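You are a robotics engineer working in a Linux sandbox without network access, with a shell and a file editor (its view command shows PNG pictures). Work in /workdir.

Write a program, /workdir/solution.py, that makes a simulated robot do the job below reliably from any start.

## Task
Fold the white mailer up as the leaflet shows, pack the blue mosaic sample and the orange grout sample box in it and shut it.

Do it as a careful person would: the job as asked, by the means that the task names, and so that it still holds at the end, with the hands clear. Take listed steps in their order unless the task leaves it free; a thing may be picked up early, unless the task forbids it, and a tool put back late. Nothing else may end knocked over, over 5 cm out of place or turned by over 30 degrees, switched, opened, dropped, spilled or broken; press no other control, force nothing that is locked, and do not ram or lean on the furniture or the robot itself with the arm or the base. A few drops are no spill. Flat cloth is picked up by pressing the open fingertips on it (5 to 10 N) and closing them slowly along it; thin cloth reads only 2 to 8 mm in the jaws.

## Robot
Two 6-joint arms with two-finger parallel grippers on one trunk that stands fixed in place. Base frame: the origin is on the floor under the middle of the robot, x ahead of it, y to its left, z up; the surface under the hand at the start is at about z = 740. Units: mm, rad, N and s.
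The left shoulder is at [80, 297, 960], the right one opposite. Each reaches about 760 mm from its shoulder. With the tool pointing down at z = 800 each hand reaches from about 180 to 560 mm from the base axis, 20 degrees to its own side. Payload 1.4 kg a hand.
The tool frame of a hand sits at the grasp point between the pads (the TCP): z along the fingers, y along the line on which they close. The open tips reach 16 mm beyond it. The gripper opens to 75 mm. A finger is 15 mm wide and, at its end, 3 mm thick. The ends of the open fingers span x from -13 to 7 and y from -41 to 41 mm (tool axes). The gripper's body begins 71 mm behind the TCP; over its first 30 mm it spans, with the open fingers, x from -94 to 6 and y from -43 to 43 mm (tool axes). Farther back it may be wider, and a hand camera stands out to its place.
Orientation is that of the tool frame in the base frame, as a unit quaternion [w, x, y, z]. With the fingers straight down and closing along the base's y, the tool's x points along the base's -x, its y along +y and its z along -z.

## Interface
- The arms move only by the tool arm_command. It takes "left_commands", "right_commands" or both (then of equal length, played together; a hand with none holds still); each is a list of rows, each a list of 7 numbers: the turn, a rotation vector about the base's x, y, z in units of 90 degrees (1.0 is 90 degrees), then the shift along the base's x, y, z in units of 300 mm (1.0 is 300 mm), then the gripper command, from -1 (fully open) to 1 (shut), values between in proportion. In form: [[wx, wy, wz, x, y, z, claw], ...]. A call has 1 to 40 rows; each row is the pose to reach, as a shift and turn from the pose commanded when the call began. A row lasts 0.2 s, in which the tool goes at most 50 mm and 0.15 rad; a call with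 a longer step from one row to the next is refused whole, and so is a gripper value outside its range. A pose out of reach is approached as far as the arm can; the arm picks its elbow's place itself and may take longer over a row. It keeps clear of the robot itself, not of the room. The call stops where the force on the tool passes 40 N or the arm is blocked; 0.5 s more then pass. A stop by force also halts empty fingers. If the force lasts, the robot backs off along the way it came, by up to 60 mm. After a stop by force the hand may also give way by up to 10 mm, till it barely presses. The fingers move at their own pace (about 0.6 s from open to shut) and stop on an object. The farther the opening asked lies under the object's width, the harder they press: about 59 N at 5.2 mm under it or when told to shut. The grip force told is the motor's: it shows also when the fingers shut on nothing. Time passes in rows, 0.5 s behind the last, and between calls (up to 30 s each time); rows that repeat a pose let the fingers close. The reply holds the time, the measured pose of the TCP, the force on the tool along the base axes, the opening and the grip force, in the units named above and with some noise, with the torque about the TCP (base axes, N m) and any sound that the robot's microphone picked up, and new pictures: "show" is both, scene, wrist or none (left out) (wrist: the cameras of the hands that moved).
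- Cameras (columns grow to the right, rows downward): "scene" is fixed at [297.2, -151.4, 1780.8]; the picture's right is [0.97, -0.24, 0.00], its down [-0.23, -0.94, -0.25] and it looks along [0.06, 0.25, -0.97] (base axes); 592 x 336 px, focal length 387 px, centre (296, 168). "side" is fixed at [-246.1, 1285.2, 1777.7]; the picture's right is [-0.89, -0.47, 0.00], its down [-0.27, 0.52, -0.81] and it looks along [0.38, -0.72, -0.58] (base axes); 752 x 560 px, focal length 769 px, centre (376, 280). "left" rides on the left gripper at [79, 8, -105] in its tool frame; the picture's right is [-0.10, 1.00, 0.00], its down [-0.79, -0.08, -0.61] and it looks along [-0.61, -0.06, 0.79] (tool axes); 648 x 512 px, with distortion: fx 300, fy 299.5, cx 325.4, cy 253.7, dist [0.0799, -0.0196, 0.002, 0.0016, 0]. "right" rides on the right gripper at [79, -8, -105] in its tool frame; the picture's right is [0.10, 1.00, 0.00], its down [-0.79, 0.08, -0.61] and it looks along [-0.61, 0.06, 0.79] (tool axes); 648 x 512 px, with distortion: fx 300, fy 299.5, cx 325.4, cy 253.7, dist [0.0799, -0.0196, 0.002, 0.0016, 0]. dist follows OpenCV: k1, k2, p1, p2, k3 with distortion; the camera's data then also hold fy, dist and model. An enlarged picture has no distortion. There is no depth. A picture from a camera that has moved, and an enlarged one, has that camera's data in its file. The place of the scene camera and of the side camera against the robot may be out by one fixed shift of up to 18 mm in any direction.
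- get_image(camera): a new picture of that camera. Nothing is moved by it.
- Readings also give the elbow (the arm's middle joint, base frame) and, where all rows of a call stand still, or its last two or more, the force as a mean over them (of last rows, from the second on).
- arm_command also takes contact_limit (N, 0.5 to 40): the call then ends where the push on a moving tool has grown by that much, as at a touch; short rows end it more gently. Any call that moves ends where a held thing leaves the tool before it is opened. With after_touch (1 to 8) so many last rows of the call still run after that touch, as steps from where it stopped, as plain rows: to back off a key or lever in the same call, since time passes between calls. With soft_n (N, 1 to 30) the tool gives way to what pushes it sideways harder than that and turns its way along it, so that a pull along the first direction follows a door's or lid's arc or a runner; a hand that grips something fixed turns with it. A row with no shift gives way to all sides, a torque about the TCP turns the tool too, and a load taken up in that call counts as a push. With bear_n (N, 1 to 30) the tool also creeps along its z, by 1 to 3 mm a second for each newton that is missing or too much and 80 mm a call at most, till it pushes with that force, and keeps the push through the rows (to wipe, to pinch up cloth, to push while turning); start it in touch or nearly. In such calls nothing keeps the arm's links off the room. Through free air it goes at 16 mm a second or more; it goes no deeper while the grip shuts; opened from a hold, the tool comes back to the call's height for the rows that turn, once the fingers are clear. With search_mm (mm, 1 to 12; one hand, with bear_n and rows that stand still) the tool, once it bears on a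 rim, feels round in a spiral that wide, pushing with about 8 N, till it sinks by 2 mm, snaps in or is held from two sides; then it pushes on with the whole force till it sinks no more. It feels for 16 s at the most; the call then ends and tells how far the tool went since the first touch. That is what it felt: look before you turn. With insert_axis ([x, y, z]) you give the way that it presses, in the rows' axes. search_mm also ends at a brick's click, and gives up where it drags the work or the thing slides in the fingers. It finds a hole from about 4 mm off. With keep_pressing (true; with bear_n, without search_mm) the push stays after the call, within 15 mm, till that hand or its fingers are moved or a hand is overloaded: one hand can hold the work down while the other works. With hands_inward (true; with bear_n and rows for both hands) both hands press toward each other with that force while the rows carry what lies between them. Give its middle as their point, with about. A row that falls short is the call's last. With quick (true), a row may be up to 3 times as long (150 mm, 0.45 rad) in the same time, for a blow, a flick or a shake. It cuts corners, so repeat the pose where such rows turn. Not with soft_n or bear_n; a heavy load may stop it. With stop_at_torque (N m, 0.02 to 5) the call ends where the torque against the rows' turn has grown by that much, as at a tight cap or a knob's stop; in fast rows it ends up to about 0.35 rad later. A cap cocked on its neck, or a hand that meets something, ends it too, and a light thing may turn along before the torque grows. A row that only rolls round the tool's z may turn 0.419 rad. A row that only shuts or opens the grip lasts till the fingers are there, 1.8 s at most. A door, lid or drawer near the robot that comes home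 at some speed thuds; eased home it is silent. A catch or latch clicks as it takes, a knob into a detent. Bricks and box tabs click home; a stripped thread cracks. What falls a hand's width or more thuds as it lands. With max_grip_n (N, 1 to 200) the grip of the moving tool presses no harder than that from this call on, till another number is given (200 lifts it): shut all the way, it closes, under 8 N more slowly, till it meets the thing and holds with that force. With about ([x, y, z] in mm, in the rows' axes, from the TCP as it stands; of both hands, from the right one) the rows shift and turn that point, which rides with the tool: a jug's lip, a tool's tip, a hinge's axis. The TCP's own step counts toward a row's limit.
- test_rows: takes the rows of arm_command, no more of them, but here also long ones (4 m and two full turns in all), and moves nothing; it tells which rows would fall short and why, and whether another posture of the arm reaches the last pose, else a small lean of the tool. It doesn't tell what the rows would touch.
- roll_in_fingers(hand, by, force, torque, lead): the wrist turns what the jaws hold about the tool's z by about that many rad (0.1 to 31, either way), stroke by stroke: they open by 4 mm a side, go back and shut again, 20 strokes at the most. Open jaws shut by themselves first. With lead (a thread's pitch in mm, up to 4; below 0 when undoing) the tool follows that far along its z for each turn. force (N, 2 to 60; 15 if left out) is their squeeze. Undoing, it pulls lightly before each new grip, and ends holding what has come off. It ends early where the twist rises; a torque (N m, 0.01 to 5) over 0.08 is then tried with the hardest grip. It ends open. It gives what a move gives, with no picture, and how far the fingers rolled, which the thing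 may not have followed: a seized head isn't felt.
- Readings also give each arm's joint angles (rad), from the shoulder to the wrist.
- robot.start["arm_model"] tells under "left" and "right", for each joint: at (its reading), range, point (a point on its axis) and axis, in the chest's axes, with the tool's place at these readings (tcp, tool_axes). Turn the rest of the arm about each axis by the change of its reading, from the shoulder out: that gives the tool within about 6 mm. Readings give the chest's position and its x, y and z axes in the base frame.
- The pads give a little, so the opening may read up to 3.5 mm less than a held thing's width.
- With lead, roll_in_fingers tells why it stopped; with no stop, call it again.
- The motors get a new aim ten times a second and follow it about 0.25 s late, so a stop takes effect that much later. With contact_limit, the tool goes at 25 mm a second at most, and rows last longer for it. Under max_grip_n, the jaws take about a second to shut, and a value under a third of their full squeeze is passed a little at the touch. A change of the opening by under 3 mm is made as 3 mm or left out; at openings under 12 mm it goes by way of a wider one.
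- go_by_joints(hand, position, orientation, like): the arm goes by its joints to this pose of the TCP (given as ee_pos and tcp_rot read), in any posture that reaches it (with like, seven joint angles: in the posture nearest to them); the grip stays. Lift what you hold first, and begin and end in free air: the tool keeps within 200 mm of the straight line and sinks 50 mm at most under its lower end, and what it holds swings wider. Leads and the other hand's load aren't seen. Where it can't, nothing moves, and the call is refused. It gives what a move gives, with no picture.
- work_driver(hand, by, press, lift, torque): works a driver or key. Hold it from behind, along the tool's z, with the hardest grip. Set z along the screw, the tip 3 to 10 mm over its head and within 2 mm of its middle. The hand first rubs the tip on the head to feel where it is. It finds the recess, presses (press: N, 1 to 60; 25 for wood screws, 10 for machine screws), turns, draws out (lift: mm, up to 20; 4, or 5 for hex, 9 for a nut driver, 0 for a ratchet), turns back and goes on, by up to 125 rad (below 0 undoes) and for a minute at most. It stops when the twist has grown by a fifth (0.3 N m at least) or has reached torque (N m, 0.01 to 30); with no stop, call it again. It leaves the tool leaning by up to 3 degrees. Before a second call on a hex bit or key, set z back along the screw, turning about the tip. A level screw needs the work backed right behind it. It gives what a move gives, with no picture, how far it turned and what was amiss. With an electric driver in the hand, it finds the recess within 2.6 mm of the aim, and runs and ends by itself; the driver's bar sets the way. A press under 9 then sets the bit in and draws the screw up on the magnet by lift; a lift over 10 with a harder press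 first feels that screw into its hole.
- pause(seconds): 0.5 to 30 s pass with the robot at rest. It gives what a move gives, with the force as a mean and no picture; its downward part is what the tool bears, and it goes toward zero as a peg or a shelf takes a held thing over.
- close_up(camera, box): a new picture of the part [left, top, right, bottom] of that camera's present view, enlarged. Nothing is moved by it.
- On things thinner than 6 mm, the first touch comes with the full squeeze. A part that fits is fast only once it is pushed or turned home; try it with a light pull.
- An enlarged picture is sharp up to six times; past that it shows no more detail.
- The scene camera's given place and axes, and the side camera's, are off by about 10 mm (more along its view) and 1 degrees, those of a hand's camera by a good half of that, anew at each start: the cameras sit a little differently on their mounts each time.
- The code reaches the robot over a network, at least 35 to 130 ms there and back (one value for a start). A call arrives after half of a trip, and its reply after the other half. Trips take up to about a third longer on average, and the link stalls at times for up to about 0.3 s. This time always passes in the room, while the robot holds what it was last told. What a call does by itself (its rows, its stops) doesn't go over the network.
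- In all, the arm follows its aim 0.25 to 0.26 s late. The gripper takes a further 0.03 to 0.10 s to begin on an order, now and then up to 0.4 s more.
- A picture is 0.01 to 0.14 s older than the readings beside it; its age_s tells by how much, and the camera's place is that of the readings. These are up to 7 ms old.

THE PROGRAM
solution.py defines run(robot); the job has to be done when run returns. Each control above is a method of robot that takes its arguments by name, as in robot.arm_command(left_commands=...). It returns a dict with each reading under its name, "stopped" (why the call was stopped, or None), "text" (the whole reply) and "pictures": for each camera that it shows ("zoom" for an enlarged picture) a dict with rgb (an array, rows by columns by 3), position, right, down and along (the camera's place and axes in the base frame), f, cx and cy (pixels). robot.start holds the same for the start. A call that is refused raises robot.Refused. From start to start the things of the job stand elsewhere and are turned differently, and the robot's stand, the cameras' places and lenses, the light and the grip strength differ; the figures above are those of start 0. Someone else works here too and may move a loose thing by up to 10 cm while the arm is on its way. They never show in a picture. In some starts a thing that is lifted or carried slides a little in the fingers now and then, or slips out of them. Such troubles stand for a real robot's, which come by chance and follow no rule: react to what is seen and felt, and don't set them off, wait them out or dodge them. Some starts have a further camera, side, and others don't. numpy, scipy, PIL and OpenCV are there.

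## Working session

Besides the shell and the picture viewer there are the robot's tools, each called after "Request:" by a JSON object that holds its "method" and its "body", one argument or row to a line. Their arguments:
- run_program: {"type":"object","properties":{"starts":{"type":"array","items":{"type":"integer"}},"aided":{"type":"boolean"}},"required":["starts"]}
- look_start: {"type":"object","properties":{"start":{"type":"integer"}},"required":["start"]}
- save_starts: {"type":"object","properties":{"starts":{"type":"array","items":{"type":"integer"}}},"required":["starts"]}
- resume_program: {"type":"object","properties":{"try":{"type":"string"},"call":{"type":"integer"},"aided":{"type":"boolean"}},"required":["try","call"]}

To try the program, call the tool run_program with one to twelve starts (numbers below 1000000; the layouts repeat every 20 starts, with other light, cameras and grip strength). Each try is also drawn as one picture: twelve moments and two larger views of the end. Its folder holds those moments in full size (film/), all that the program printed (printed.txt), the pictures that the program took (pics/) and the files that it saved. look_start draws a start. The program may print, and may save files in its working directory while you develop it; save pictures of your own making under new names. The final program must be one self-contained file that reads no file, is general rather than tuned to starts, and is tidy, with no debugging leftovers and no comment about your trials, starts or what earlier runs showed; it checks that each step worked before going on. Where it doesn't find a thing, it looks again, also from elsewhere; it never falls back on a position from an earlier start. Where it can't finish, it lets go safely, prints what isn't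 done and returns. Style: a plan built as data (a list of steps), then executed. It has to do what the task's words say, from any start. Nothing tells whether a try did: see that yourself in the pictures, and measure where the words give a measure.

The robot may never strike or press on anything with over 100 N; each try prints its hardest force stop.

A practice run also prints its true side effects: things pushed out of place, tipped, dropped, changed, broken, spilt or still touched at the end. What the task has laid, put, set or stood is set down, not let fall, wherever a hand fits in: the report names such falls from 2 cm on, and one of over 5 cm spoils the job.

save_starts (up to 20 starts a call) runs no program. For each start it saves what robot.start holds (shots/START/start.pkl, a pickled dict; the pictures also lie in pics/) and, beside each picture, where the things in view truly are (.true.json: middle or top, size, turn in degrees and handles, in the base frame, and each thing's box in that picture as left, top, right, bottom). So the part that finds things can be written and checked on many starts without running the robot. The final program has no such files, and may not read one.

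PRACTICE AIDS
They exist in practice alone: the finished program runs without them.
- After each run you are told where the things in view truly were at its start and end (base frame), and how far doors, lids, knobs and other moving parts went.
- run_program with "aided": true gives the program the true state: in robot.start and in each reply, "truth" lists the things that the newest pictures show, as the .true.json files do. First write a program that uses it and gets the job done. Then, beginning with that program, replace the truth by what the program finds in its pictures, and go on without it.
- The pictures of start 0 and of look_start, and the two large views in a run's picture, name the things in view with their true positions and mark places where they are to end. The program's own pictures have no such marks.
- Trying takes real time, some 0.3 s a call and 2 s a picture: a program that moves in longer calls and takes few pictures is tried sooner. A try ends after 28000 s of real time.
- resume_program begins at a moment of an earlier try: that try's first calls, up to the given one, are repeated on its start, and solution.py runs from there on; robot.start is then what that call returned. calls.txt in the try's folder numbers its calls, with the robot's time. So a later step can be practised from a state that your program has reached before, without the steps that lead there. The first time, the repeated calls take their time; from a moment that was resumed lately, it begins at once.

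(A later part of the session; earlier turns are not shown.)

View /tmp/a.png

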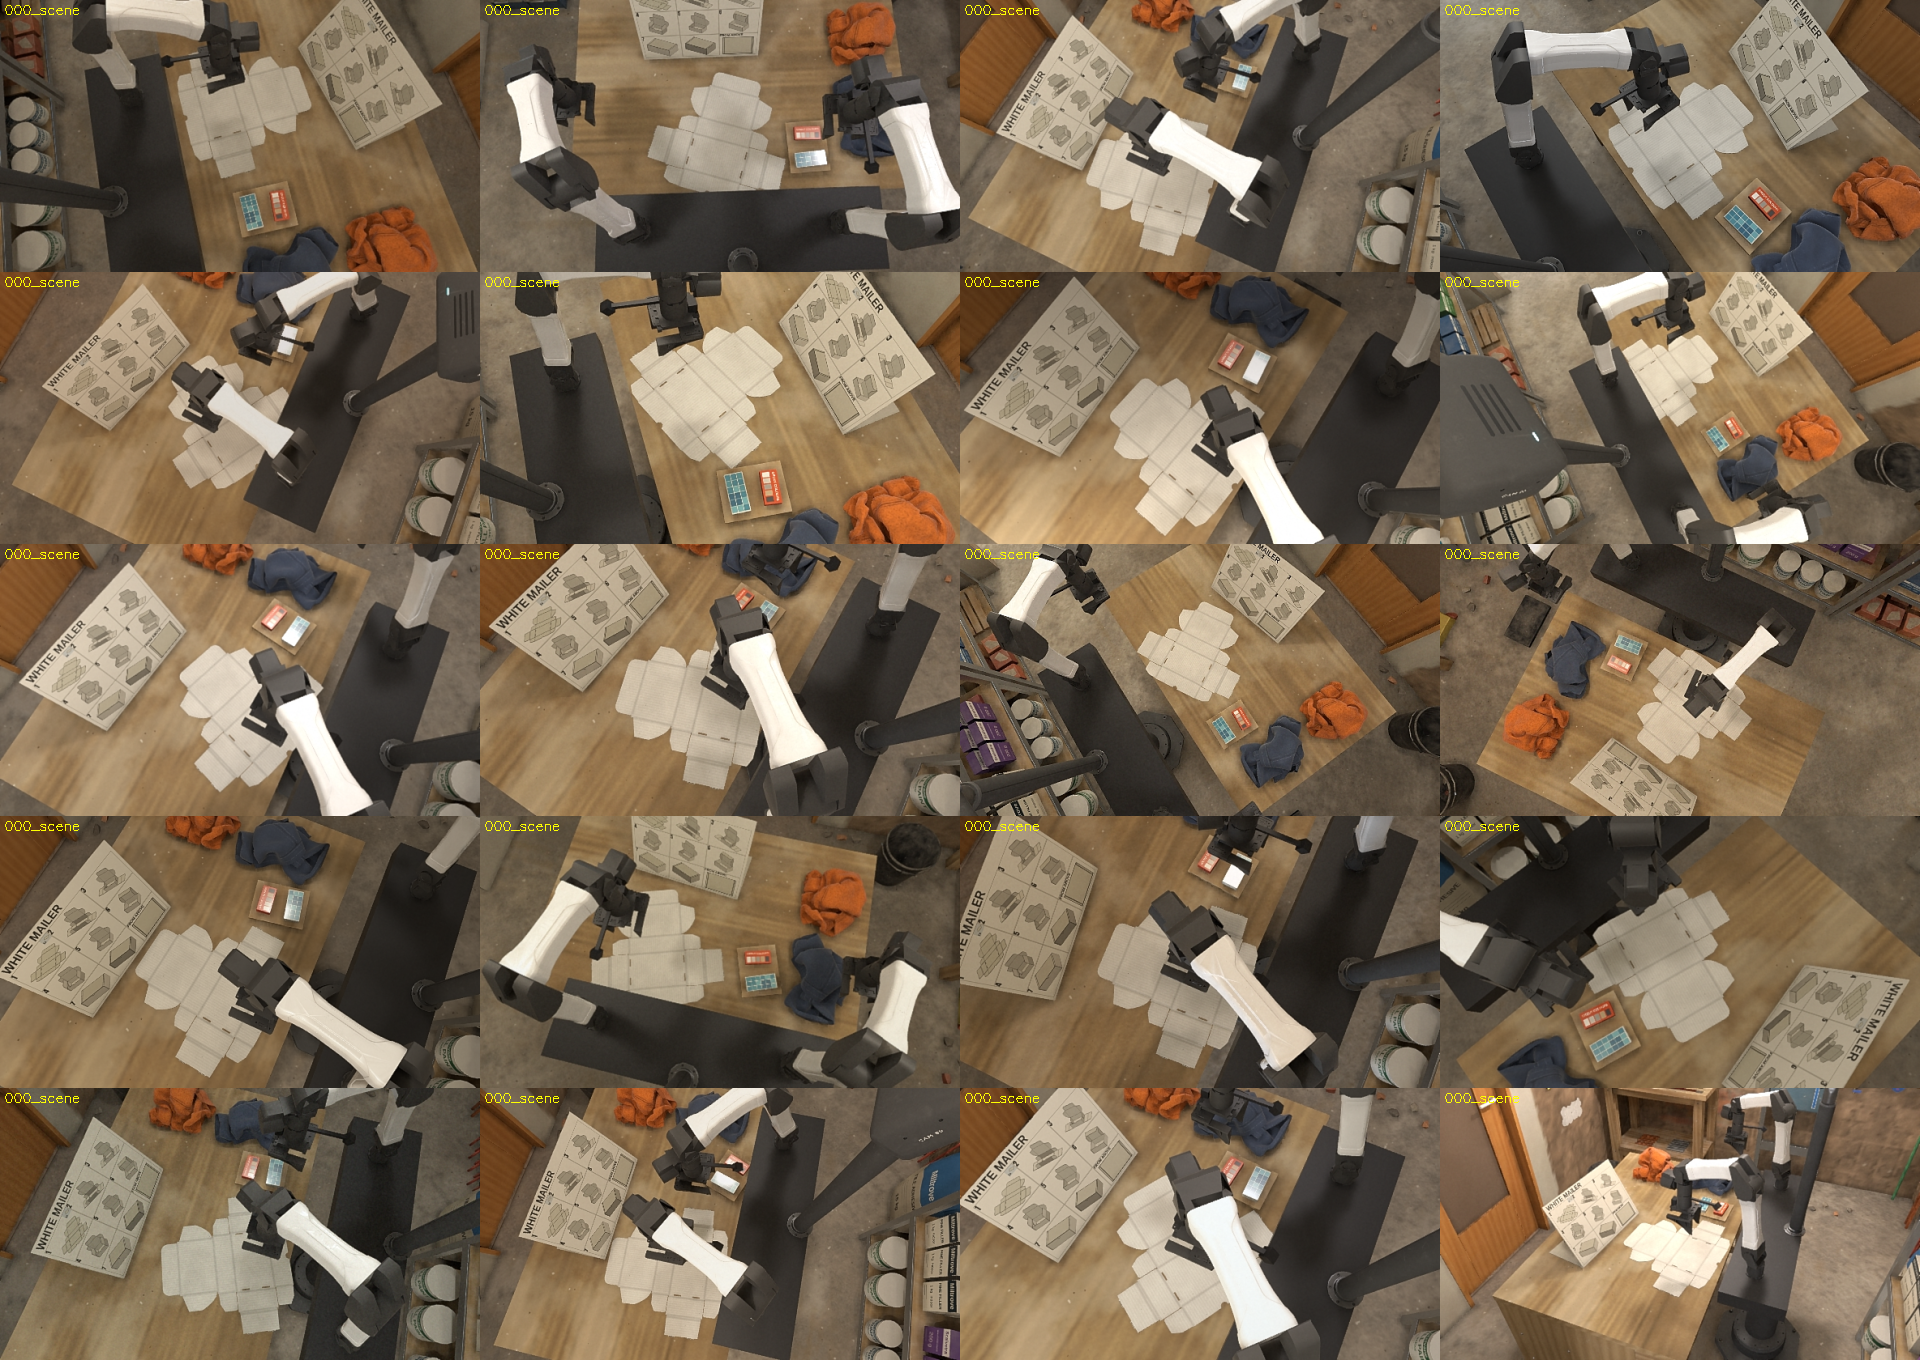

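```bash
cd /workdir/dev; ls -la
```

```text
total 140
drwxr-xr-x 3 agent agent  4096 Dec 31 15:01 .
drwxr-xr-x 8 agent agent  4096 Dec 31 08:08 ..
-rw-r--r-- 1 agent agent  6736 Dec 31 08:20 box.py
-rw-r--r-- 1 agent agent  6531 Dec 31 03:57 calib.py
-rw-r--r-- 1 agent agent  3954 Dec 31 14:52 core.py
-rw-r--r-- 1 agent agent  6162 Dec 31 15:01 dev2.py
-rw-r--r-- 1 agent agent  1890 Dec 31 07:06 draw.py
-rw-r--r-- 1 agent agent  3186 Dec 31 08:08 dry2.py
-rw-r--r-- 1 agent agent 13910 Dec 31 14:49 folds.py
-rw-r--r-- 1 agent agent  7609 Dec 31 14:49 job.py
-rwxr-xr-x 1 agent agent    51 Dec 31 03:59 last.sh
-rwxr-xr-x 1 agent agent   426 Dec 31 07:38 mk2.sh
-rw-r--r-- 1 agent agent   616 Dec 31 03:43 mont.py
-rwxr-xr-x 1 agent agent   103 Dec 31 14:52 o.sh
drwxr-xr-x 2 agent agent  4096 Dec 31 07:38 old
-rw-r--r-- 1 agent agent   921 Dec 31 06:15 ortho.py
-rw-r--r-- 1 agent agent   847 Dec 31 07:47 pl.py
-rw-r--r-- 1 agent agent  1377 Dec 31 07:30 plan0.py
-rw-r--r-- 1 agent agent 10679 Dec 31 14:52 rig.py
-rw-r--r-- 1 agent agent  1156 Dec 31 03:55 vis.py
-rw-r--r-- 1 agent agent   709 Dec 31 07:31 wr.py
-rw-r--r-- 1 agent agent   493 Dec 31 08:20 x1.py
-rw-r--r-- 1 agent agent   266 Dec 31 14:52 x2.py
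-rw-r--r-- 1 agent agent  1140 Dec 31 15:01 x3.py
```

```bash
cd /workdir/dev; wc -l core.py vis.py rig.py calib.py box.py job.py folds.py dev2.py dry2.py pl.py draw.py; cat core.py box.py
```

```text
  126 core.py
   28 vis.py
  218 rig.py
  123 calib.py
  149 box.py
  160 job.py
  276 folds.py
   87 dev2.py
   46 dry2.py
   16 pl.py
   21 draw.py
 1250 total
import math
import re
from itertools import product
import numpy as np
import cv2
from scipy.ndimage import map_coordinates
from scipy.spatial.distance import cdist
from scipy.spatial.transform import Rotation

# ---------------------------------------------------------------- geometry

def vec(*a):
    return np.array(a, float)


def unit(v):
    v = np.asarray(v, float)
    return v / np.linalg.norm(v)


def cross(a, b):
    return vec(a[1] * b[2] - a[2] * b[1], a[2] * b[0] - a[0] * b[2], a[0] * b[1] - a[1] * b[0])


def rot(w):
    return cv2.Rodrigues(np.asarray(w, float))[0]


def rotvec(R):
    return Rotation.from_matrix(R).as_rotvec()


def rx(deg):
    return rot([math.radians(deg), 0, 0])


def ry(deg):
    return rot([0, math.radians(deg), 0])


def rz(deg):
    return rot([0, 0, math.radians(deg)])


def sind(deg):
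    return math.sin(math.radians(deg))


def cosd(deg):
    return math.cos(math.radians(deg))


def frame(z, x):
    """Tool axes with the fingers along z and the camera's side toward x."""
    z = unit(z)
    x = unit(np.asarray(x, float) - z * np.dot(x, z))
    return np.column_stack([x, cross(z, x), z])


# ---------------------------------------------------------------- the arms

TIP = 16.0
TABLE = 740.0
SHOULDER = {"left": vec(60, 300, 960), "right": vec(60, -300, 960)}
Q_MIN = vec(-2.58, -1.535, 0.40, -1.535, -1.535, -2.059)
Q_MAX = vec(2.58, 2.059, 3.054, 1.535, 1.535, 2.059)
FLANGE = np.array([[0, 0, 1.0], [0, 1, 0], [-1, 0, 0]])
STIFFNESS = vec(80, 80, 80, 10, 10, 10)
DEAD_BAND = vec(0.0045, 0.014, 0.011, 0.009, 0.009, 0.007)
SAG = vec(0, -0.003, 0, -0.002, -0.001, 0)


def chain(side, q):
    """Fingertip, tool axes, and each joint's point and axis."""
    R = rot([0, 0, q[0]])
    across = R[:, 1]
    shoulder = SHOULDER[side] + 20 * R[:, 0]
    elbow = shoulder + R @ rot([0, q[1], 0]) @ vec(0, 0, 264)
    wrist = elbow + R @ rot([0, q[1] + q[2] - math.pi / 2, 0]) @ vec(245, 0, 60)
    R = R @ rot([0, q[1] + q[2] + q[3] - math.pi / 2, 0])
    centre, yaw_axis = wrist + 74 * R[:, 0], R[:, 2]
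    R = R @ rot([0, 0, q[4]]) @ rot([q[5], 0, 0]) @ FLANGE
    points = np.array([SHOULDER[side], shoulder, elbow, wrist, centre, centre])
    axes = np.array([vec(0, 0, 1), across, across, across, yaw_axis, R[:, 2]])
    return centre + R @ vec(44, 0, 166.3 + TIP), R, points, axes


def solve(side, tip, R):
    """Joint angles that put the fingertip there, or None."""
    w = tip - R @ vec(44, 0, 166.3 + TIP) - SHOULDER[side]
    q1 = math.atan2(w[1], w[0])
    local = rot([0, 0, -q1]) @ R
    q5 = math.asin(np.clip(local[1, 2], -1, 1))
    pitch = math.atan2(-local[2, 2], local[0, 2])
    r, h = math.hypot(w[0], w[1]) - 20 - 74 * math.cos(pitch), w[2] + 74 * math.sin(pitch)
    fore = math.hypot(245, 60)
    c = (r * r + h * h - 264 ** 2 - fore ** 2) / (2 * 264 * fore)
    if abs(c) > 1:
        return None
    bend = math.acos(c)
    q2 = math.atan2(r, h) - math.atan2(fore * math.sin(bend), 264 + fore * math.cos(bend))
    q3 = bend + math.atan2(60, 245)
    q4 = (pitch - q2 - q3 + 1.5 * math.pi) % (2 * math.pi) - math.pi
    roll = (rot([0, pitch, 0]) @ rot([0, 0, q5])).T @ local @ FLANGE.T
    return vec(q1, q2, q3, q4, q5, math.atan2(roll[2, 1], roll[1, 1]))


def slack(q):
    """How far (rad) a posture is from the nearest joint limit."""
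    return -9.0 if q is None else min((q - Q_MIN).min(), (Q_MAX - q).min())


def jacobian(side, q):
    tip, _, points, axes = chain(side, q)
    return np.vstack([np.cross(axes, tip - points).T, axes.T])


def gravity_torque(side, q):
    tip, R, P, A = chain(side, q)
    centres = np.array([(P[1] + P[2]) / 2, (P[2] + P[3]) / 2, (P[3] + P[4]) / 2, P[4], tip + R @ vec(-40, 0, -100)])
    weights = vec(1.47, 0.98, 0.47, 0.4, 0.72) * 9.81e-3
    torque = np.zeros(6)
    for j in range(1, 6):
        arm = weights[j - 1:] @ (centres[j - 1:] - P[j])
        torque[j] = arm[0] * A[j][1] - arm[1] * A[j][0]
    return torque


# ---------------------------------------------------------------- the mailer as hinged panels

def mailer_panels():
    """name: (parent, a point of its crease, the way from the crease to its far edge, outline on the flat blank)."""
    def band(a, b, half):
        return [(a, -half), (b, -half), (b, half), (a, half)]

    panels = {"floor": (None, (0, 0), (1, 0), band(-64, 64, 103)),
              "front": ("floor", (-64, 0), (-1, 0), band(-126.7, -64, 100)),
              "back": ("floor", (64, 0), (1, 0), band(64, 127, 100)),
              "lid": ("back", (127, 0), (1, 0), band(127, 251, 92)),
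              "flap": ("lid", (251, 0), (1, 0), [(251, -87.5), (296, -87.5), (309.5, -73), (309.5, 73), (296, 87.5), (251, 87.5)])}
    ear = [(70, 100), (125, 100), (122.5, 135), (110.2, 159.5), (70, 159.5)]
    wing = [(129.5, 92), (245, 92), (227.5, 146), (183, 146), (165.8, 136.3), (147.5, 122.6), (135.2, 109.5)]
    for side, s in (("left", 1), ("right", -1)):
        for name, parent, crease, outline in (
                ("front ear", "front", 100, [(-x, y) for x, y in ear]), ("back ear", "back", 100, ear), ("wing", "lid", 92, wing),
                ("outer", "floor", 103, [(-65.5, 103), (65.5, 103), (65.5, 166), (-65.5, 166)]),
                ("top", side + " outer", 166, [(-62, 166), (62, 166), (62, 173), (-62, 173)]),
                ("inner", side + " top", 173, [(-61.5, 173), (61.5, 173), (58.2, 233.6), (-58.2, 233.6)])):
            panels[side + " " + name] = (parent, (0, s * crease), (0, s), [(x, s * y) for x, y in outline])
    return panels


PANELS = mailer_panels()
UP, DOWN = vec(0, 0, 1), vec(0, 0, -1)


def folded(angles):
    """Each panel's turn and shift from the flat blank, in the mailer's frame."""
    frames = {"floor": (np.eye(3), np.zeros(3))}
    for name, (parent, point, way, _) in PANELS.items():
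        if parent:
            R0, t0 = frames[parent]
            R, p = rot(cross(vec(*way, 0), UP) * math.radians(angles.get(name, 0))), vec(*point, 1.5)
            frames[name] = R0 @ R, t0 + R0 @ (p - R @ p)
    return frames


def half_planes(outline):
    P = np.array(outline, float)
    N = (np.roll(P, -1, 0) - P)[:, ::-1] * [1, -1]
    N *= np.sign(((P - P.mean(0)) * N).sum(1))[:, None] / np.linalg.norm(N, axis=1)[:, None]
    return N, (N * P).sum(1)


BORDERS = {name: half_planes(panel[3]) for name, panel in PANELS.items()}


def panel_distance(name, frame_, points):
    Q = (points - frame_[1]) @ frame_[0]
    N, d = BORDERS[name]
    beside, above = (Q[:, :2] @ N.T - d).max(1), np.abs(Q[:, 2] - 1.5) - 1.5
    return np.hypot(np.maximum(beside, 0), np.maximum(above, 0)) + np.minimum(np.maximum(beside, above), 0)


# ---------------------------------------------------------------- the robot as balls

def beads(a, b, radius, count):
    return np.column_stack([np.linspace(a, b, count), np.full(count, radius)])


def finger_balls():
    balls = []
    for depth in (1.5, 4, 7, 10, 14, 18, 23, 28, 34, 41, 49, 58, 68):
        r = np.interp(depth, (0, 16, 36, 56, 66), (3, 6, 12, 22, 27)) / 2
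        back = np.interp(depth, (0, 16, 36, 51, 66), (-6, -20, -41, -58, -96))
        balls.append(beads((back + r, r, -depth), (6 - r, r, -depth), r, math.ceil((6 - back) / r / 1.7)))
    return np.vstack(balls)


FINGER = finger_balls()
PALM = np.vstack([beads((-82, y, -96), (-6, y, -96), 14, 5) for y in (-30, -10, 10, 30)]
                 + [beads((-44, 0, -125), (-44, 0, -200), 29, 5), beads((0, 0, -134), (65, 0, -134), 7, 6)])


def fingers(gap):
    finger = FINGER + [0, gap / 2, 0, 0]
    return np.vstack([finger, finger * [1, -1, 1, 1]])


def arm_balls(side, q, gap):
    """Balls (x, y, z, radius) that fill the hand and the arm; the two fingers come first."""
    tip, R, P, A = chain(side, q)
    tool = np.vstack([fingers(gap), PALM, [85, 8 if side == "left" else -8, -134, 22]])
    tool[:, :3] = tip + tool[:, :3] @ R.T
    return np.vstack([tool, beads(P[4] - 20 * A[4], P[4] + 65 * A[4], 30, 5),
                      beads(P[3], 0.6 * P[3] + 0.4 * P[4] + 40 * A[4], 32, 3), beads(P[3], P[2], 32, 9)])


def block_distance(points, low, high):
    d = np.maximum(vec(*low) - points, points - vec(*high))
    return np.linalg.norm(np.maximum(d, 0), axis=1) + np.minimum(d.max(1), 0)


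class Mailer:
    """Where the mailer lies (x, y, heading), how far each crease is folded, and how far its left side is tilted up."""

    def __init__(self, place, angles=(), tilt=0.0):
        self.place, self.angles, self.tilt = np.array(place, float), dict(angles), tilt

    def but(self, angles=(), place=None, tilt=None):
        return Mailer(self.place if place is None else place, {**self.angles, **dict(angles)}, self.tilt if tilt is None else tilt)

    def way(self, *v):
        return rz(self.place[2]) @ vec(*v)

    def at(self, *p):
        return vec(*self.place[:2], TABLE) + self.way(*p)

    def axes(self, x, y, spin):
        """Tool axes: the wrist leans x degrees toward the lid and y to the left; the camera is turned by spin from the lid's side."""
        return rz(self.place[2]) @ ry(x) @ rx(-y) @ frame(DOWN, (cosd(spin), sind(spin), 0))

    def frames(self):
        B, T, edge = rz(self.place[2]), rx(self.tilt), vec(0, -103 * np.sign(self.tilt), 1.5)
        return {name: (B @ T @ R, self.at(*(edge + T @ (t - edge)))) for name, (R, t) in folded(self.angles).items()}


class Crease:
    """Places and tool axes round a panel's crease; angles count from the panel lying flat."""

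    def __init__(self, mailer, name):
        parent, point, way, outline = PANELS[name]
        R, t = mailer.frames()[parent]
        self.width = ((np.array(outline) - point) @ way).max()
        self.torque = np.ptp(np.array(outline) @ np.abs(way[::-1])) * (0.3 if name.endswith(("top", "inner")) else 0.9)
        self.origin, self.out, self.up = R @ vec(*point, 1.5) + t, R @ vec(*way, 0), R[:, 2]
        self.along = R @ vec(abs(way[1]), abs(way[0]), 0)

    def ray(self, angle):
        return self.out * cosd(angle) + self.up * sind(angle)

    def at(self, along, radius, angle=0, above=0):
        return self.origin + along * self.along + radius * self.ray(angle) + above * self.ray(angle + 90)

    def axes(self, roll, lean, flip):
        """Jaws across the crease: square to a panel at the angle roll, leaning along the crease."""
        y, z = flip * self.ray(roll), -cosd(lean) * self.ray(roll + 90) - sind(lean) * self.along
        return np.column_stack([cross(y, z), y, z])

    def locate(self, point):
        d = point - self.origin
        return d @ self.along, d @ self.out, d @ self.up

    def angle_of(self, way):
        return (math.degrees(math.atan2(way @ self.up, way @ self.out)) + 90) % 360 - 90
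```

```bash
cd /workdir/dev; cat rig.py job.py
```

```text
# ---------------------------------------------------------------- the hands

WIDE = 75.0
ERROR_PRIOR = vec(*[0] * 12, 0.6e-3, 1e-3, 10e-3, 3e-3, 0, 0, 0, 0, -0.006)
ERROR_SIGMA = vec(0.02, 0.02, 0.02, 0.05, 0.05, 0.06, 6, 6, 6, 0.008, 0.008, 0.008,
                  0.5e-3, 1e-3, 3e-3, 3e-3, 2, 2, 1.5, 0.003, 0.003)
PLAY = vec(0.0025, 0.0006, 0, 0, 0.0012, 0.001)
FLEX = vec(0.06, 0.06, 0.07, 0.08, 0.06, 0.06)


def rows_between(side, q0, q1):
    """How many rows a straight way in the joints needs."""
    fastest = 0
    poses = [chain(side, q0 + (q1 - q0) * t)[:2] for t in np.linspace(0, 1, 9 if np.abs(q1 - q0).max() > 0.1 else 2)]
    for (p0, R0), (p1, R1) in zip(poses, poses[1:]):
        shift = np.linalg.norm(p1 - p0 - TIP * (R1 - R0)[:, 2])
        fastest = max(fastest, shift / 44, np.linalg.norm(rotvec(R1 @ R0.T)) / 0.135)
    return max(1, math.ceil(fastest * (len(poses) - 1)))


class Hand:
    """One arm: its readings, what it was last told, and how its readings err."""

    def __init__(self, side, start):
        self.side = side
        self.error = ERROR_PRIOR.copy()
        self.read(start)
        self.aim = self.q.copy()
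        self.way = np.zeros(6)
        self.jaws = min(self.gap, WIDE)
        self.push = np.zeros(6)
        self.goal = self.pose()
        pic, (tip, R, _, _) = start["pictures"][side], chain(side, self.q)
        self.mount = R.T @ (pic["position"] - tip), R.T @ axes_of(pic)

    def read(self, reply):
        j, s = reply[self.side + "_joint angles"], (-1 if self.side == "left" else 1)
        q = vec(s * j[0], j[1], j[3], j[4], -s * (j[5] - math.pi / 2), s * j[6])
        self.q = q
        self.gap = reply[self.side + "_finger_gap"]
        self.grip = reply[self.side + "_grip_force"]
        self.force = np.array(reply[self.side + "_ft_force"], float)

    def drift(self, q, error):
        return error[:6] + vec(0, *error[12:16], 0) * gravity_torque(self.side, q)

    def model(self, q, give, error):
        """True fingertip pose for these motor angles."""
        tip, R, _, _ = chain(self.side, q + self.drift(q, error) - give)
        tilt, foot = rot([*error[19:21], 0]), SHOULDER[self.side]
        return foot + error[16:19] + tilt @ (tip - foot), tilt @ R

    def lean(self):
        """How far the links trail their motors, by play and by bending under a push."""
        lag = self.aim - self.q
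        return PLAY * np.tanh(lag / 0.003) + FLEX * (lag - np.clip(lag, SAG - DEAD_BAND, SAG + DEAD_BAND))

    def pose(self):
        return self.model(self.q, self.lean(), self.error)

    def felt(self):
        """The force with which the fingertip pushes, as the joints' lag shows it."""
        A = jacobian(self.side, self.q)[:3].T / 1000 / (STIFFNESS * DEAD_BAND)[:, None]
        return np.linalg.solve(A.T @ A + 0.01 * np.eye(3), A.T @ ((self.aim - self.q - SAG) / DEAD_BAND))

    def lens(self, error):
        return self.mount[0] + error[6:9], rot(error[9:12]) @ self.mount[1]

    def camera(self):
        (tip, R), (p, C) = self.pose(), self.lens(self.error)
        return tip + R @ p, R @ C

    def posture(self, tip, R):
        """Motor angles for a true fingertip pose, or None."""
        tilt, foot = rot([*self.error[19:21], 0]), SHOULDER[self.side]
        q = solve(self.side, foot + tilt.T @ (tip - foot - self.error[16:19]), tilt.T @ R)
        return None if q is None else q - self.drift(q, self.error)

    def rows(self, aims):
        """Rows of an arm command for a list of (joint aim, jaws)."""
        (p0, R0, _, _), rows = chain(self.side, self.aim), []
        for q, jaws in aims:
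            p, R, _, _ = chain(self.side, q)
            shift = p - p0 - TIP * (R - R0)[:, 2]
            rows.append(np.r_[rotvec(R @ R0.T) / (math.pi / 2), shift / 300, np.clip(1 - 2 * jaws / WIDE, -1, 1)].tolist())
        return rows


class Trouble(Exception):
    pass


class Rig:
    """Both hands, moved along true fingertip paths in spite of soft, sticky joints."""

    def __init__(self, robot):
        self.robot = robot
        self.reply = robot.start
        self.hands = {side: Hand(side, robot.start) for side in SHOULDER}
        self.views = {k: v for k, v in robot.start["pictures"].items() if k not in SHOULDER}

    def call(self, name, **args):
        self.reply = getattr(self.robot, name)(**args)
        if "left_ee_pos" in self.reply:
            for hand in self.hands.values():
                hand.read(self.reply)
        return self.reply

    def send(self, aims, tries=5, **options):
        """Plays lists of (joint aim, jaws), one list for each moving hand; card that slides off a finger does not end them."""
        count = max(len(a) for a in aims.values())
        aims = {s: a + [a[-1]] * (count - len(a)) for s, a in aims.items()}
        steps = {s: [] for s in aims}
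        last = {s: self.hands[s].aim for s in aims}
        for k in range(count):
            parts = max(rows_between(s, last[s], a[k][0]) for s, a in aims.items())
            for s, a in aims.items():
                steps[s] += [(last[s] + (a[k][0] - last[s]) * (i + 1) / parts, a[k][1]) for i in range(parts)]
                last[s] = a[k][0]
        total = len(next(iter(steps.values())))
        for first in range(0, total, 40):
            args = {s + "_commands": self.hands[s].rows(a[first:first + 40]) for s, a in steps.items()}
            reply = self.call("arm_command", **args, **(options if first + 40 >= total else {}))
            halted = reply["stopped"] or ("short" in reply["text"] and reply["text"])
            for s, a in steps.items():
                hand = self.hands[s]
                hand.aim, hand.jaws = a[first:first + 40][-1]
                if halted:
                    hand.aim = hand.q.copy()
            if halted and "left the tool" in halted and tries:
                row = re.search(r"row (\d+)", reply["text"])
                done = min(first + int(row[1]) - 1, total - 1) if row else first
                return self.send({s: a[done:] for s, a in steps.items()}, tries - 1, **options)
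            if halted:
                for s in steps:
                    self.hands[s].goal, self.hands[s].push = self.hands[s].pose(), np.zeros(6)
                raise Trouble("the arm was stopped: " + halted)

    def aims_along(self, side, stops, step=30.0, turn=7.0):
        """Joint aims through stops (tip, axes, jaws, push); None keeps the last value."""
        hand = self.hands[side]
        (tip0, R0), jaws, push0 = hand.goal, hand.jaws, hand.push
        q0, out = hand.q, []
        for stop in stops:
            tip, R, jaws, push = [b if a is None else a for a, b in zip([*stop, None, None, None], (tip0, R0, jaws, push0))]
            push, w = np.r_[push, 0, 0, 0, 0, 0][:6], rotvec(R @ R0.T)
            n = max(1, math.ceil(np.linalg.norm(tip - tip0) / step), math.ceil(math.degrees(np.linalg.norm(w)) / turn),
                    math.ceil(np.linalg.norm((push - push0)[:3]) / 4))
            for t in np.arange(1, n + 1) / n:
                q = hand.posture(tip0 + t * (tip - tip0), rot(t * w) @ R0)
                if slack(q) < 0:
                    raise Trouble("the %s hand cannot reach %s" % (side, np.round(tip)))
                hand.way = np.clip(hand.way + (q - q0) / 0.0015, -1, 1)
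                load = jacobian(side, q).T @ (push0 + t * (push - push0)) / 1000
                out.append((np.clip(q + SAG + (DEAD_BAND + PLAY) * hand.way + load * (1 + FLEX) / STIFFNESS, Q_MIN, Q_MAX), jaws))
                q0 = q
            tip0, R0, push0 = tip, R, push
        hand.goal, hand.push = (tip0, R0), push0
        return out

    def move(self, paths, step=30.0, turn=7.0, rest=1, **options):
        aims = {s: self.aims_along(s, stops, step, turn) for s, stops in paths.items()}
        self.send({s: a + [a[-1]] * rest for s, a in aims.items()}, **options)

    def swing(self, side, postures, jaws=None, **options):
        """Goes by the joints through these postures, in free air."""
        hand, aims = self.hands[side], []
        for q0, q in zip([hand.q, *postures], postures):
            hand.way = np.clip((q - q0) / 0.0015, -1, 1)
            aims.append((q + SAG + DEAD_BAND * hand.way, hand.jaws if jaws is None else jaws))
        hand.goal, hand.push = hand.model(postures[-1], PLAY * hand.way, hand.error), np.zeros(6)
        self.send({side: aims + aims[-1:]}, **options)

    def settle(self, *sides, within=1.2, tries=3):
        """Trims the aim of free hands till their tips stand at the goal."""
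        for _ in range(tries):
            aims = {}
            for s in sides:
                hand = self.hands[s]
                if np.linalg.norm(hand.pose()[0] - hand.goal[0]) < within:
                    continue
                miss = hand.posture(*hand.goal) - hand.posture(*hand.pose())
                way = np.sign(miss) * (np.abs(miss) * np.linalg.norm(jacobian(s, hand.q)[:3], axis=0) > 0.4)
                lead = way * np.maximum(way * (hand.aim - hand.q), 0.8 * DEAD_BAND + way * SAG)
                hand.way = np.where(way == 0, hand.way, way)
                aims[s] = [(np.clip(np.where(way == 0, hand.aim, hand.q + miss + lead), Q_MIN, Q_MAX), hand.jaws)] * 2
            if not aims:
                return
            self.send(aims)

    def track(self, side, stops, most=8.0, **options):
        """Goes through the stops one by one, and pushes harder, by most newtons at most, where the tip falls behind."""
        hand, extra = self.hands[side], np.zeros(6)
        for tip, R, jaws, push in stops:
            self.move({side: [(tip, R, jaws, np.r_[push, 0, 0, 0][:6] + extra)]}, **{"rest": 0, **options})
            J = jacobian(side, hand.q)[:3]
            extra[:3] += np.linalg.solve(J / STIFFNESS @ J.T / 1000 + 0.8 * np.eye(3), hand.goal[0] - hand.pose()[0])
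            extra *= most / max(most, np.linalg.norm(extra))
            self.note("track %s" % np.round(extra[:3], 1), side)

    def anchor(self, side):
        """Takes the place where the hand stands as its goal."""
        hand = self.hands[side]
        hand.goal, hand.way = hand.pose(), np.zeros(6)

    def touch(self, side, way, far, force=5.0, step=1.5):
        """Feels along way till the tip meets something; returns whether it did."""
        hand = self.hands[side]
        start, R = hand.goal
        for k in range(1, int(far / step) + 1):
            before = hand.pose()[0]
            self.move({side: [(start + way * step * k, R)]}, rest=0)
            if k > 1 and hand.felt() @ way > force and (hand.pose()[0] - before) @ way < 0.5 * step:
                self.anchor(side)
                return True
        return False


# ---------------------------------------------------------------- moving among the things

OTHER = {"left": "right", "right": "left"}
SIGN = {"left": 1, "right": -1, "back": 1, "front": -1}
PARK = {"left": vec(0.9, -0.1, 1.5, 1.3, 0, 0), "right": vec(-0.9, -0.1, 1.5, 1.3, 0, 0)}
DEPTH = np.r_[-FINGER[:, 2], -FINGER[:, 2], np.full(len(PALM) + 18, 200.0)]
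NO_PUSH = np.zeros(6)


def wrench(*loads):
    """The push of forces that act at offsets from the middle of the fingertips."""
    return np.r_[sum(f for _, f in loads), sum(cross(r, f) for r, f in loads)]


class Bench(Rig):
    """The robot with what it knows of the things on the table."""

    def __init__(self, robot):
        super().__init__(robot)
        self.mailer, self.leaflet, self.board = None, 2000.0, None
        self.dice = np.random.default_rng(0)

    def balls(self, side, q=None, jaws=None):
        hand = self.hands[side]
        q = hand.q if q is None else q
        return arm_balls(side, q + hand.drift(q, hand.error), hand.gap if jaws is None else jaws)

    def rooms(self, side, q, jaws, frames, other, touching=()):
        """The room that each ball of an arm has to each thing."""
        balls = self.balls(side, q, jaws)
        P, r = balls[:, :3], balls[:, 3]
        rooms = {"table": P[:, 2] - TABLE - r,
                 "trunk": block_distance(P, (-100, -450, 795), (160, 450, 860)) - r - 15,
                 "leaflet": (self.leaflet - P[:, 0]) * 0.8 + (P[:, 2] - TABLE) * 0.6 - r}
        if self.board is not None:
            rooms["samples"] = block_distance(P, self.board - (90, 70, 50), self.board + (90, 70, 0)) - r
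        if other is not None:
            rooms["other arm"] = (cdist(P, other[:, :3]) - other[:, 3]).min(1) - r - 15
        for name, frame_ in frames.items():
            rooms[name] = panel_distance(name, frame_, P) - r + 1000 * (DEPTH < 200) * (name in touching)
        return rooms

    def margin(self, side, tip, R, jaws, mailer, touching=(), other=None):
        """How safely a hand can work in this pose, in mm; parts near the fingertips need less room."""
        q = self.hands[side].posture(tip, R)
        if slack(q) < 0:
            return -100 + 100 * max(slack(q), -1), "reach"
        scale, deep = np.clip(80 / DEPTH, 1, 4), DEPTH > 12
        rooms = self.rooms(side, q, jaws, mailer.frames(), other, touching)
        bend = math.pi + math.atan2(60, 245) - q[2], q[2] - 0.6
        return min((100 * min(slack(q), *bend), "reach"), *(((room * scale)[deep].min(), name) for name, room in rooms.items()))

    def choose(self, side, options, poses, touching=(), enough=18):
        """The first option whose poses (tip, axes, jaws, mailer) leave enough room, else the roomiest."""
        best, other = (-1e9, None, None), self.balls(OTHER[side])
        for option in options:
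            worst = (1e9, None)
            for pose in poses(*option):
                worst = min(worst, self.margin(side, *pose, touching, other))
                if worst[0] <= best[0]:
                    break
            if worst[0] > best[0]:
                best = (*worst, option)
            if best[0] >= enough:
                break
        if best[0] < -6:
            raise Trouble("the %s hand has no room to work (%s)" % (side, best[1]))
        self.chosen = best
        return best[2]

    def route(self, side, goal, jaws):
        """Postures that lead to the goal through free air."""
        hand, frames, other = self.hands[side], self.mailer.frames(), self.balls(OTHER[side])
        reach = vec(450, 450, 400, 260, 190, 110)

        def room(q):
            return min(r.min() for r in self.rooms(side, q, jaws, frames, other).values())

        def length(a, b):
            return np.linalg.norm((b - a) * reach)

        ends = [(q, room(q) - 2) for q in (hand.q, goal)]

        def free(a, b, wanted):
            t, total = 0.0, length(a, b) + 1e-6
            while t < 1:
                q = a + t * (b - a)
                spare = room(q) - min(wanted, *(r + 0.03 * length(q, end) for end, r in ends))
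                if spare < 0:
                    return False
                t += max(8, 0.8 * spare) / total
            return True

        for wanted in (28, 18, 10):
            if free(hand.q, goal, wanted):
                return [goal]
            shares, spreads = self.dice.uniform(-0.1, 1.1, (260, 1)), self.dice.uniform(0.1, 0.7, (260, 1))
            vias = hand.q + shares * (goal - hand.q) + spreads * (self.dice.normal(size=(260, 6)) * 0.6 + (0, -0.4, -0.5, 0, 0, 0))
            vias = sorted(np.clip(vias, Q_MIN + 0.15, Q_MAX - 0.15), key=lambda q: length(hand.q, q) + length(q, goal))
            firsts, lasts = [], []
            for q in (q for q in vias if q[2] > 0.7 and room(q) > wanted):
                first, last = free(hand.q, q, wanted), free(q, goal, wanted)
                if first and last:
                    return [q, goal]
                for way in [[q, b] for b in lasts[:6] if first] + [[a, q] for a in firsts[:6] if last]:
                    if free(*way, wanted):
                        return way + [goal]
                firsts, lasts = firsts + [q] * first, lasts + [q] * last
        raise Trouble("the %s hand finds no free way" % side)

    def fly(self, side, tip, R, jaws, **options):
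        q = self.hands[side].posture(tip, R)
        if slack(q) < 0:
            raise Trouble("the %s hand cannot reach %s" % (side, np.round(tip)))
        self.swing(side, self.route(side, q, max(jaws, self.hands[side].gap)), jaws, **options)
        self.hands[side].goal = tip, R

    def park(self, side):
        if np.abs(self.hands[side].q - PARK[side]).max() > 0.1:
            self.swing(side, self.route(side, PARK[side], self.hands[side].gap))

    def go(self, side, *stops, **options):
        self.move({side: stops}, **options)

    def wait(self, seconds):
        self.call("pause", seconds=seconds)

    def let_go(self, side, jaws, back):
        """Opens the jaws where they stand and draws the hand back by that vector."""
        self.anchor(side)
        self.go(side, (None, None, jaws, NO_PUSH), rest=2)
        hand = self.hands[side]
        tip, R = hand.goal
        ends = [(tip + back, rot(share * cross(R[:, 2], DOWN)) @ R) for share in (0, 0.15, 0.3, 0.5)]
        self.go(side, next((end for end in ends if slack(hand.posture(*end)) > 0.03), (tip + back / 3, R)), step=20, rest=0)

    def carry(self, side, name):
        """Notes how the hand holds a wall, so that its readings tell where the mailer is."""
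        (tip, R), (F, t) = self.hands[side].pose(), self.mailer.frames()[name]
        self.held = side, name, R.T @ F, R.T @ (t - tip)

    def feel(self):
        """Updates the mailer's place from the hand that holds it."""
        side, name, F, t = self.held
        tip, R = self.hands[side].pose()
        F, t, hinge = R @ F, tip + R @ t, vec(*PANELS[name][1], 1.5)
        heading = math.degrees(math.atan2(-F[0, 1], F[1, 1]))
        place = vec(*(F @ hinge + t - rz(heading) @ hinge)[:2], heading)
        self.mailer = self.mailer.but({name: Crease(Mailer(place), name).angle_of(F @ vec(*PANELS[name][2], 0))}, place)
        return self.mailer

    def holding(self, mailer, press=0.0):
        """The holding hand's stop for that state of the mailer, bearing on the wall's foot with press."""
        _, name, F0, t0 = self.held
        (F, t), crease = mailer.frames()[name], Crease(mailer, name)
        R = F @ F0.T
        tip = t - R @ t0
        return tip, R, None, wrench((crease.at(crease.locate(tip)[0], 0) - tip, press * DOWN))
```

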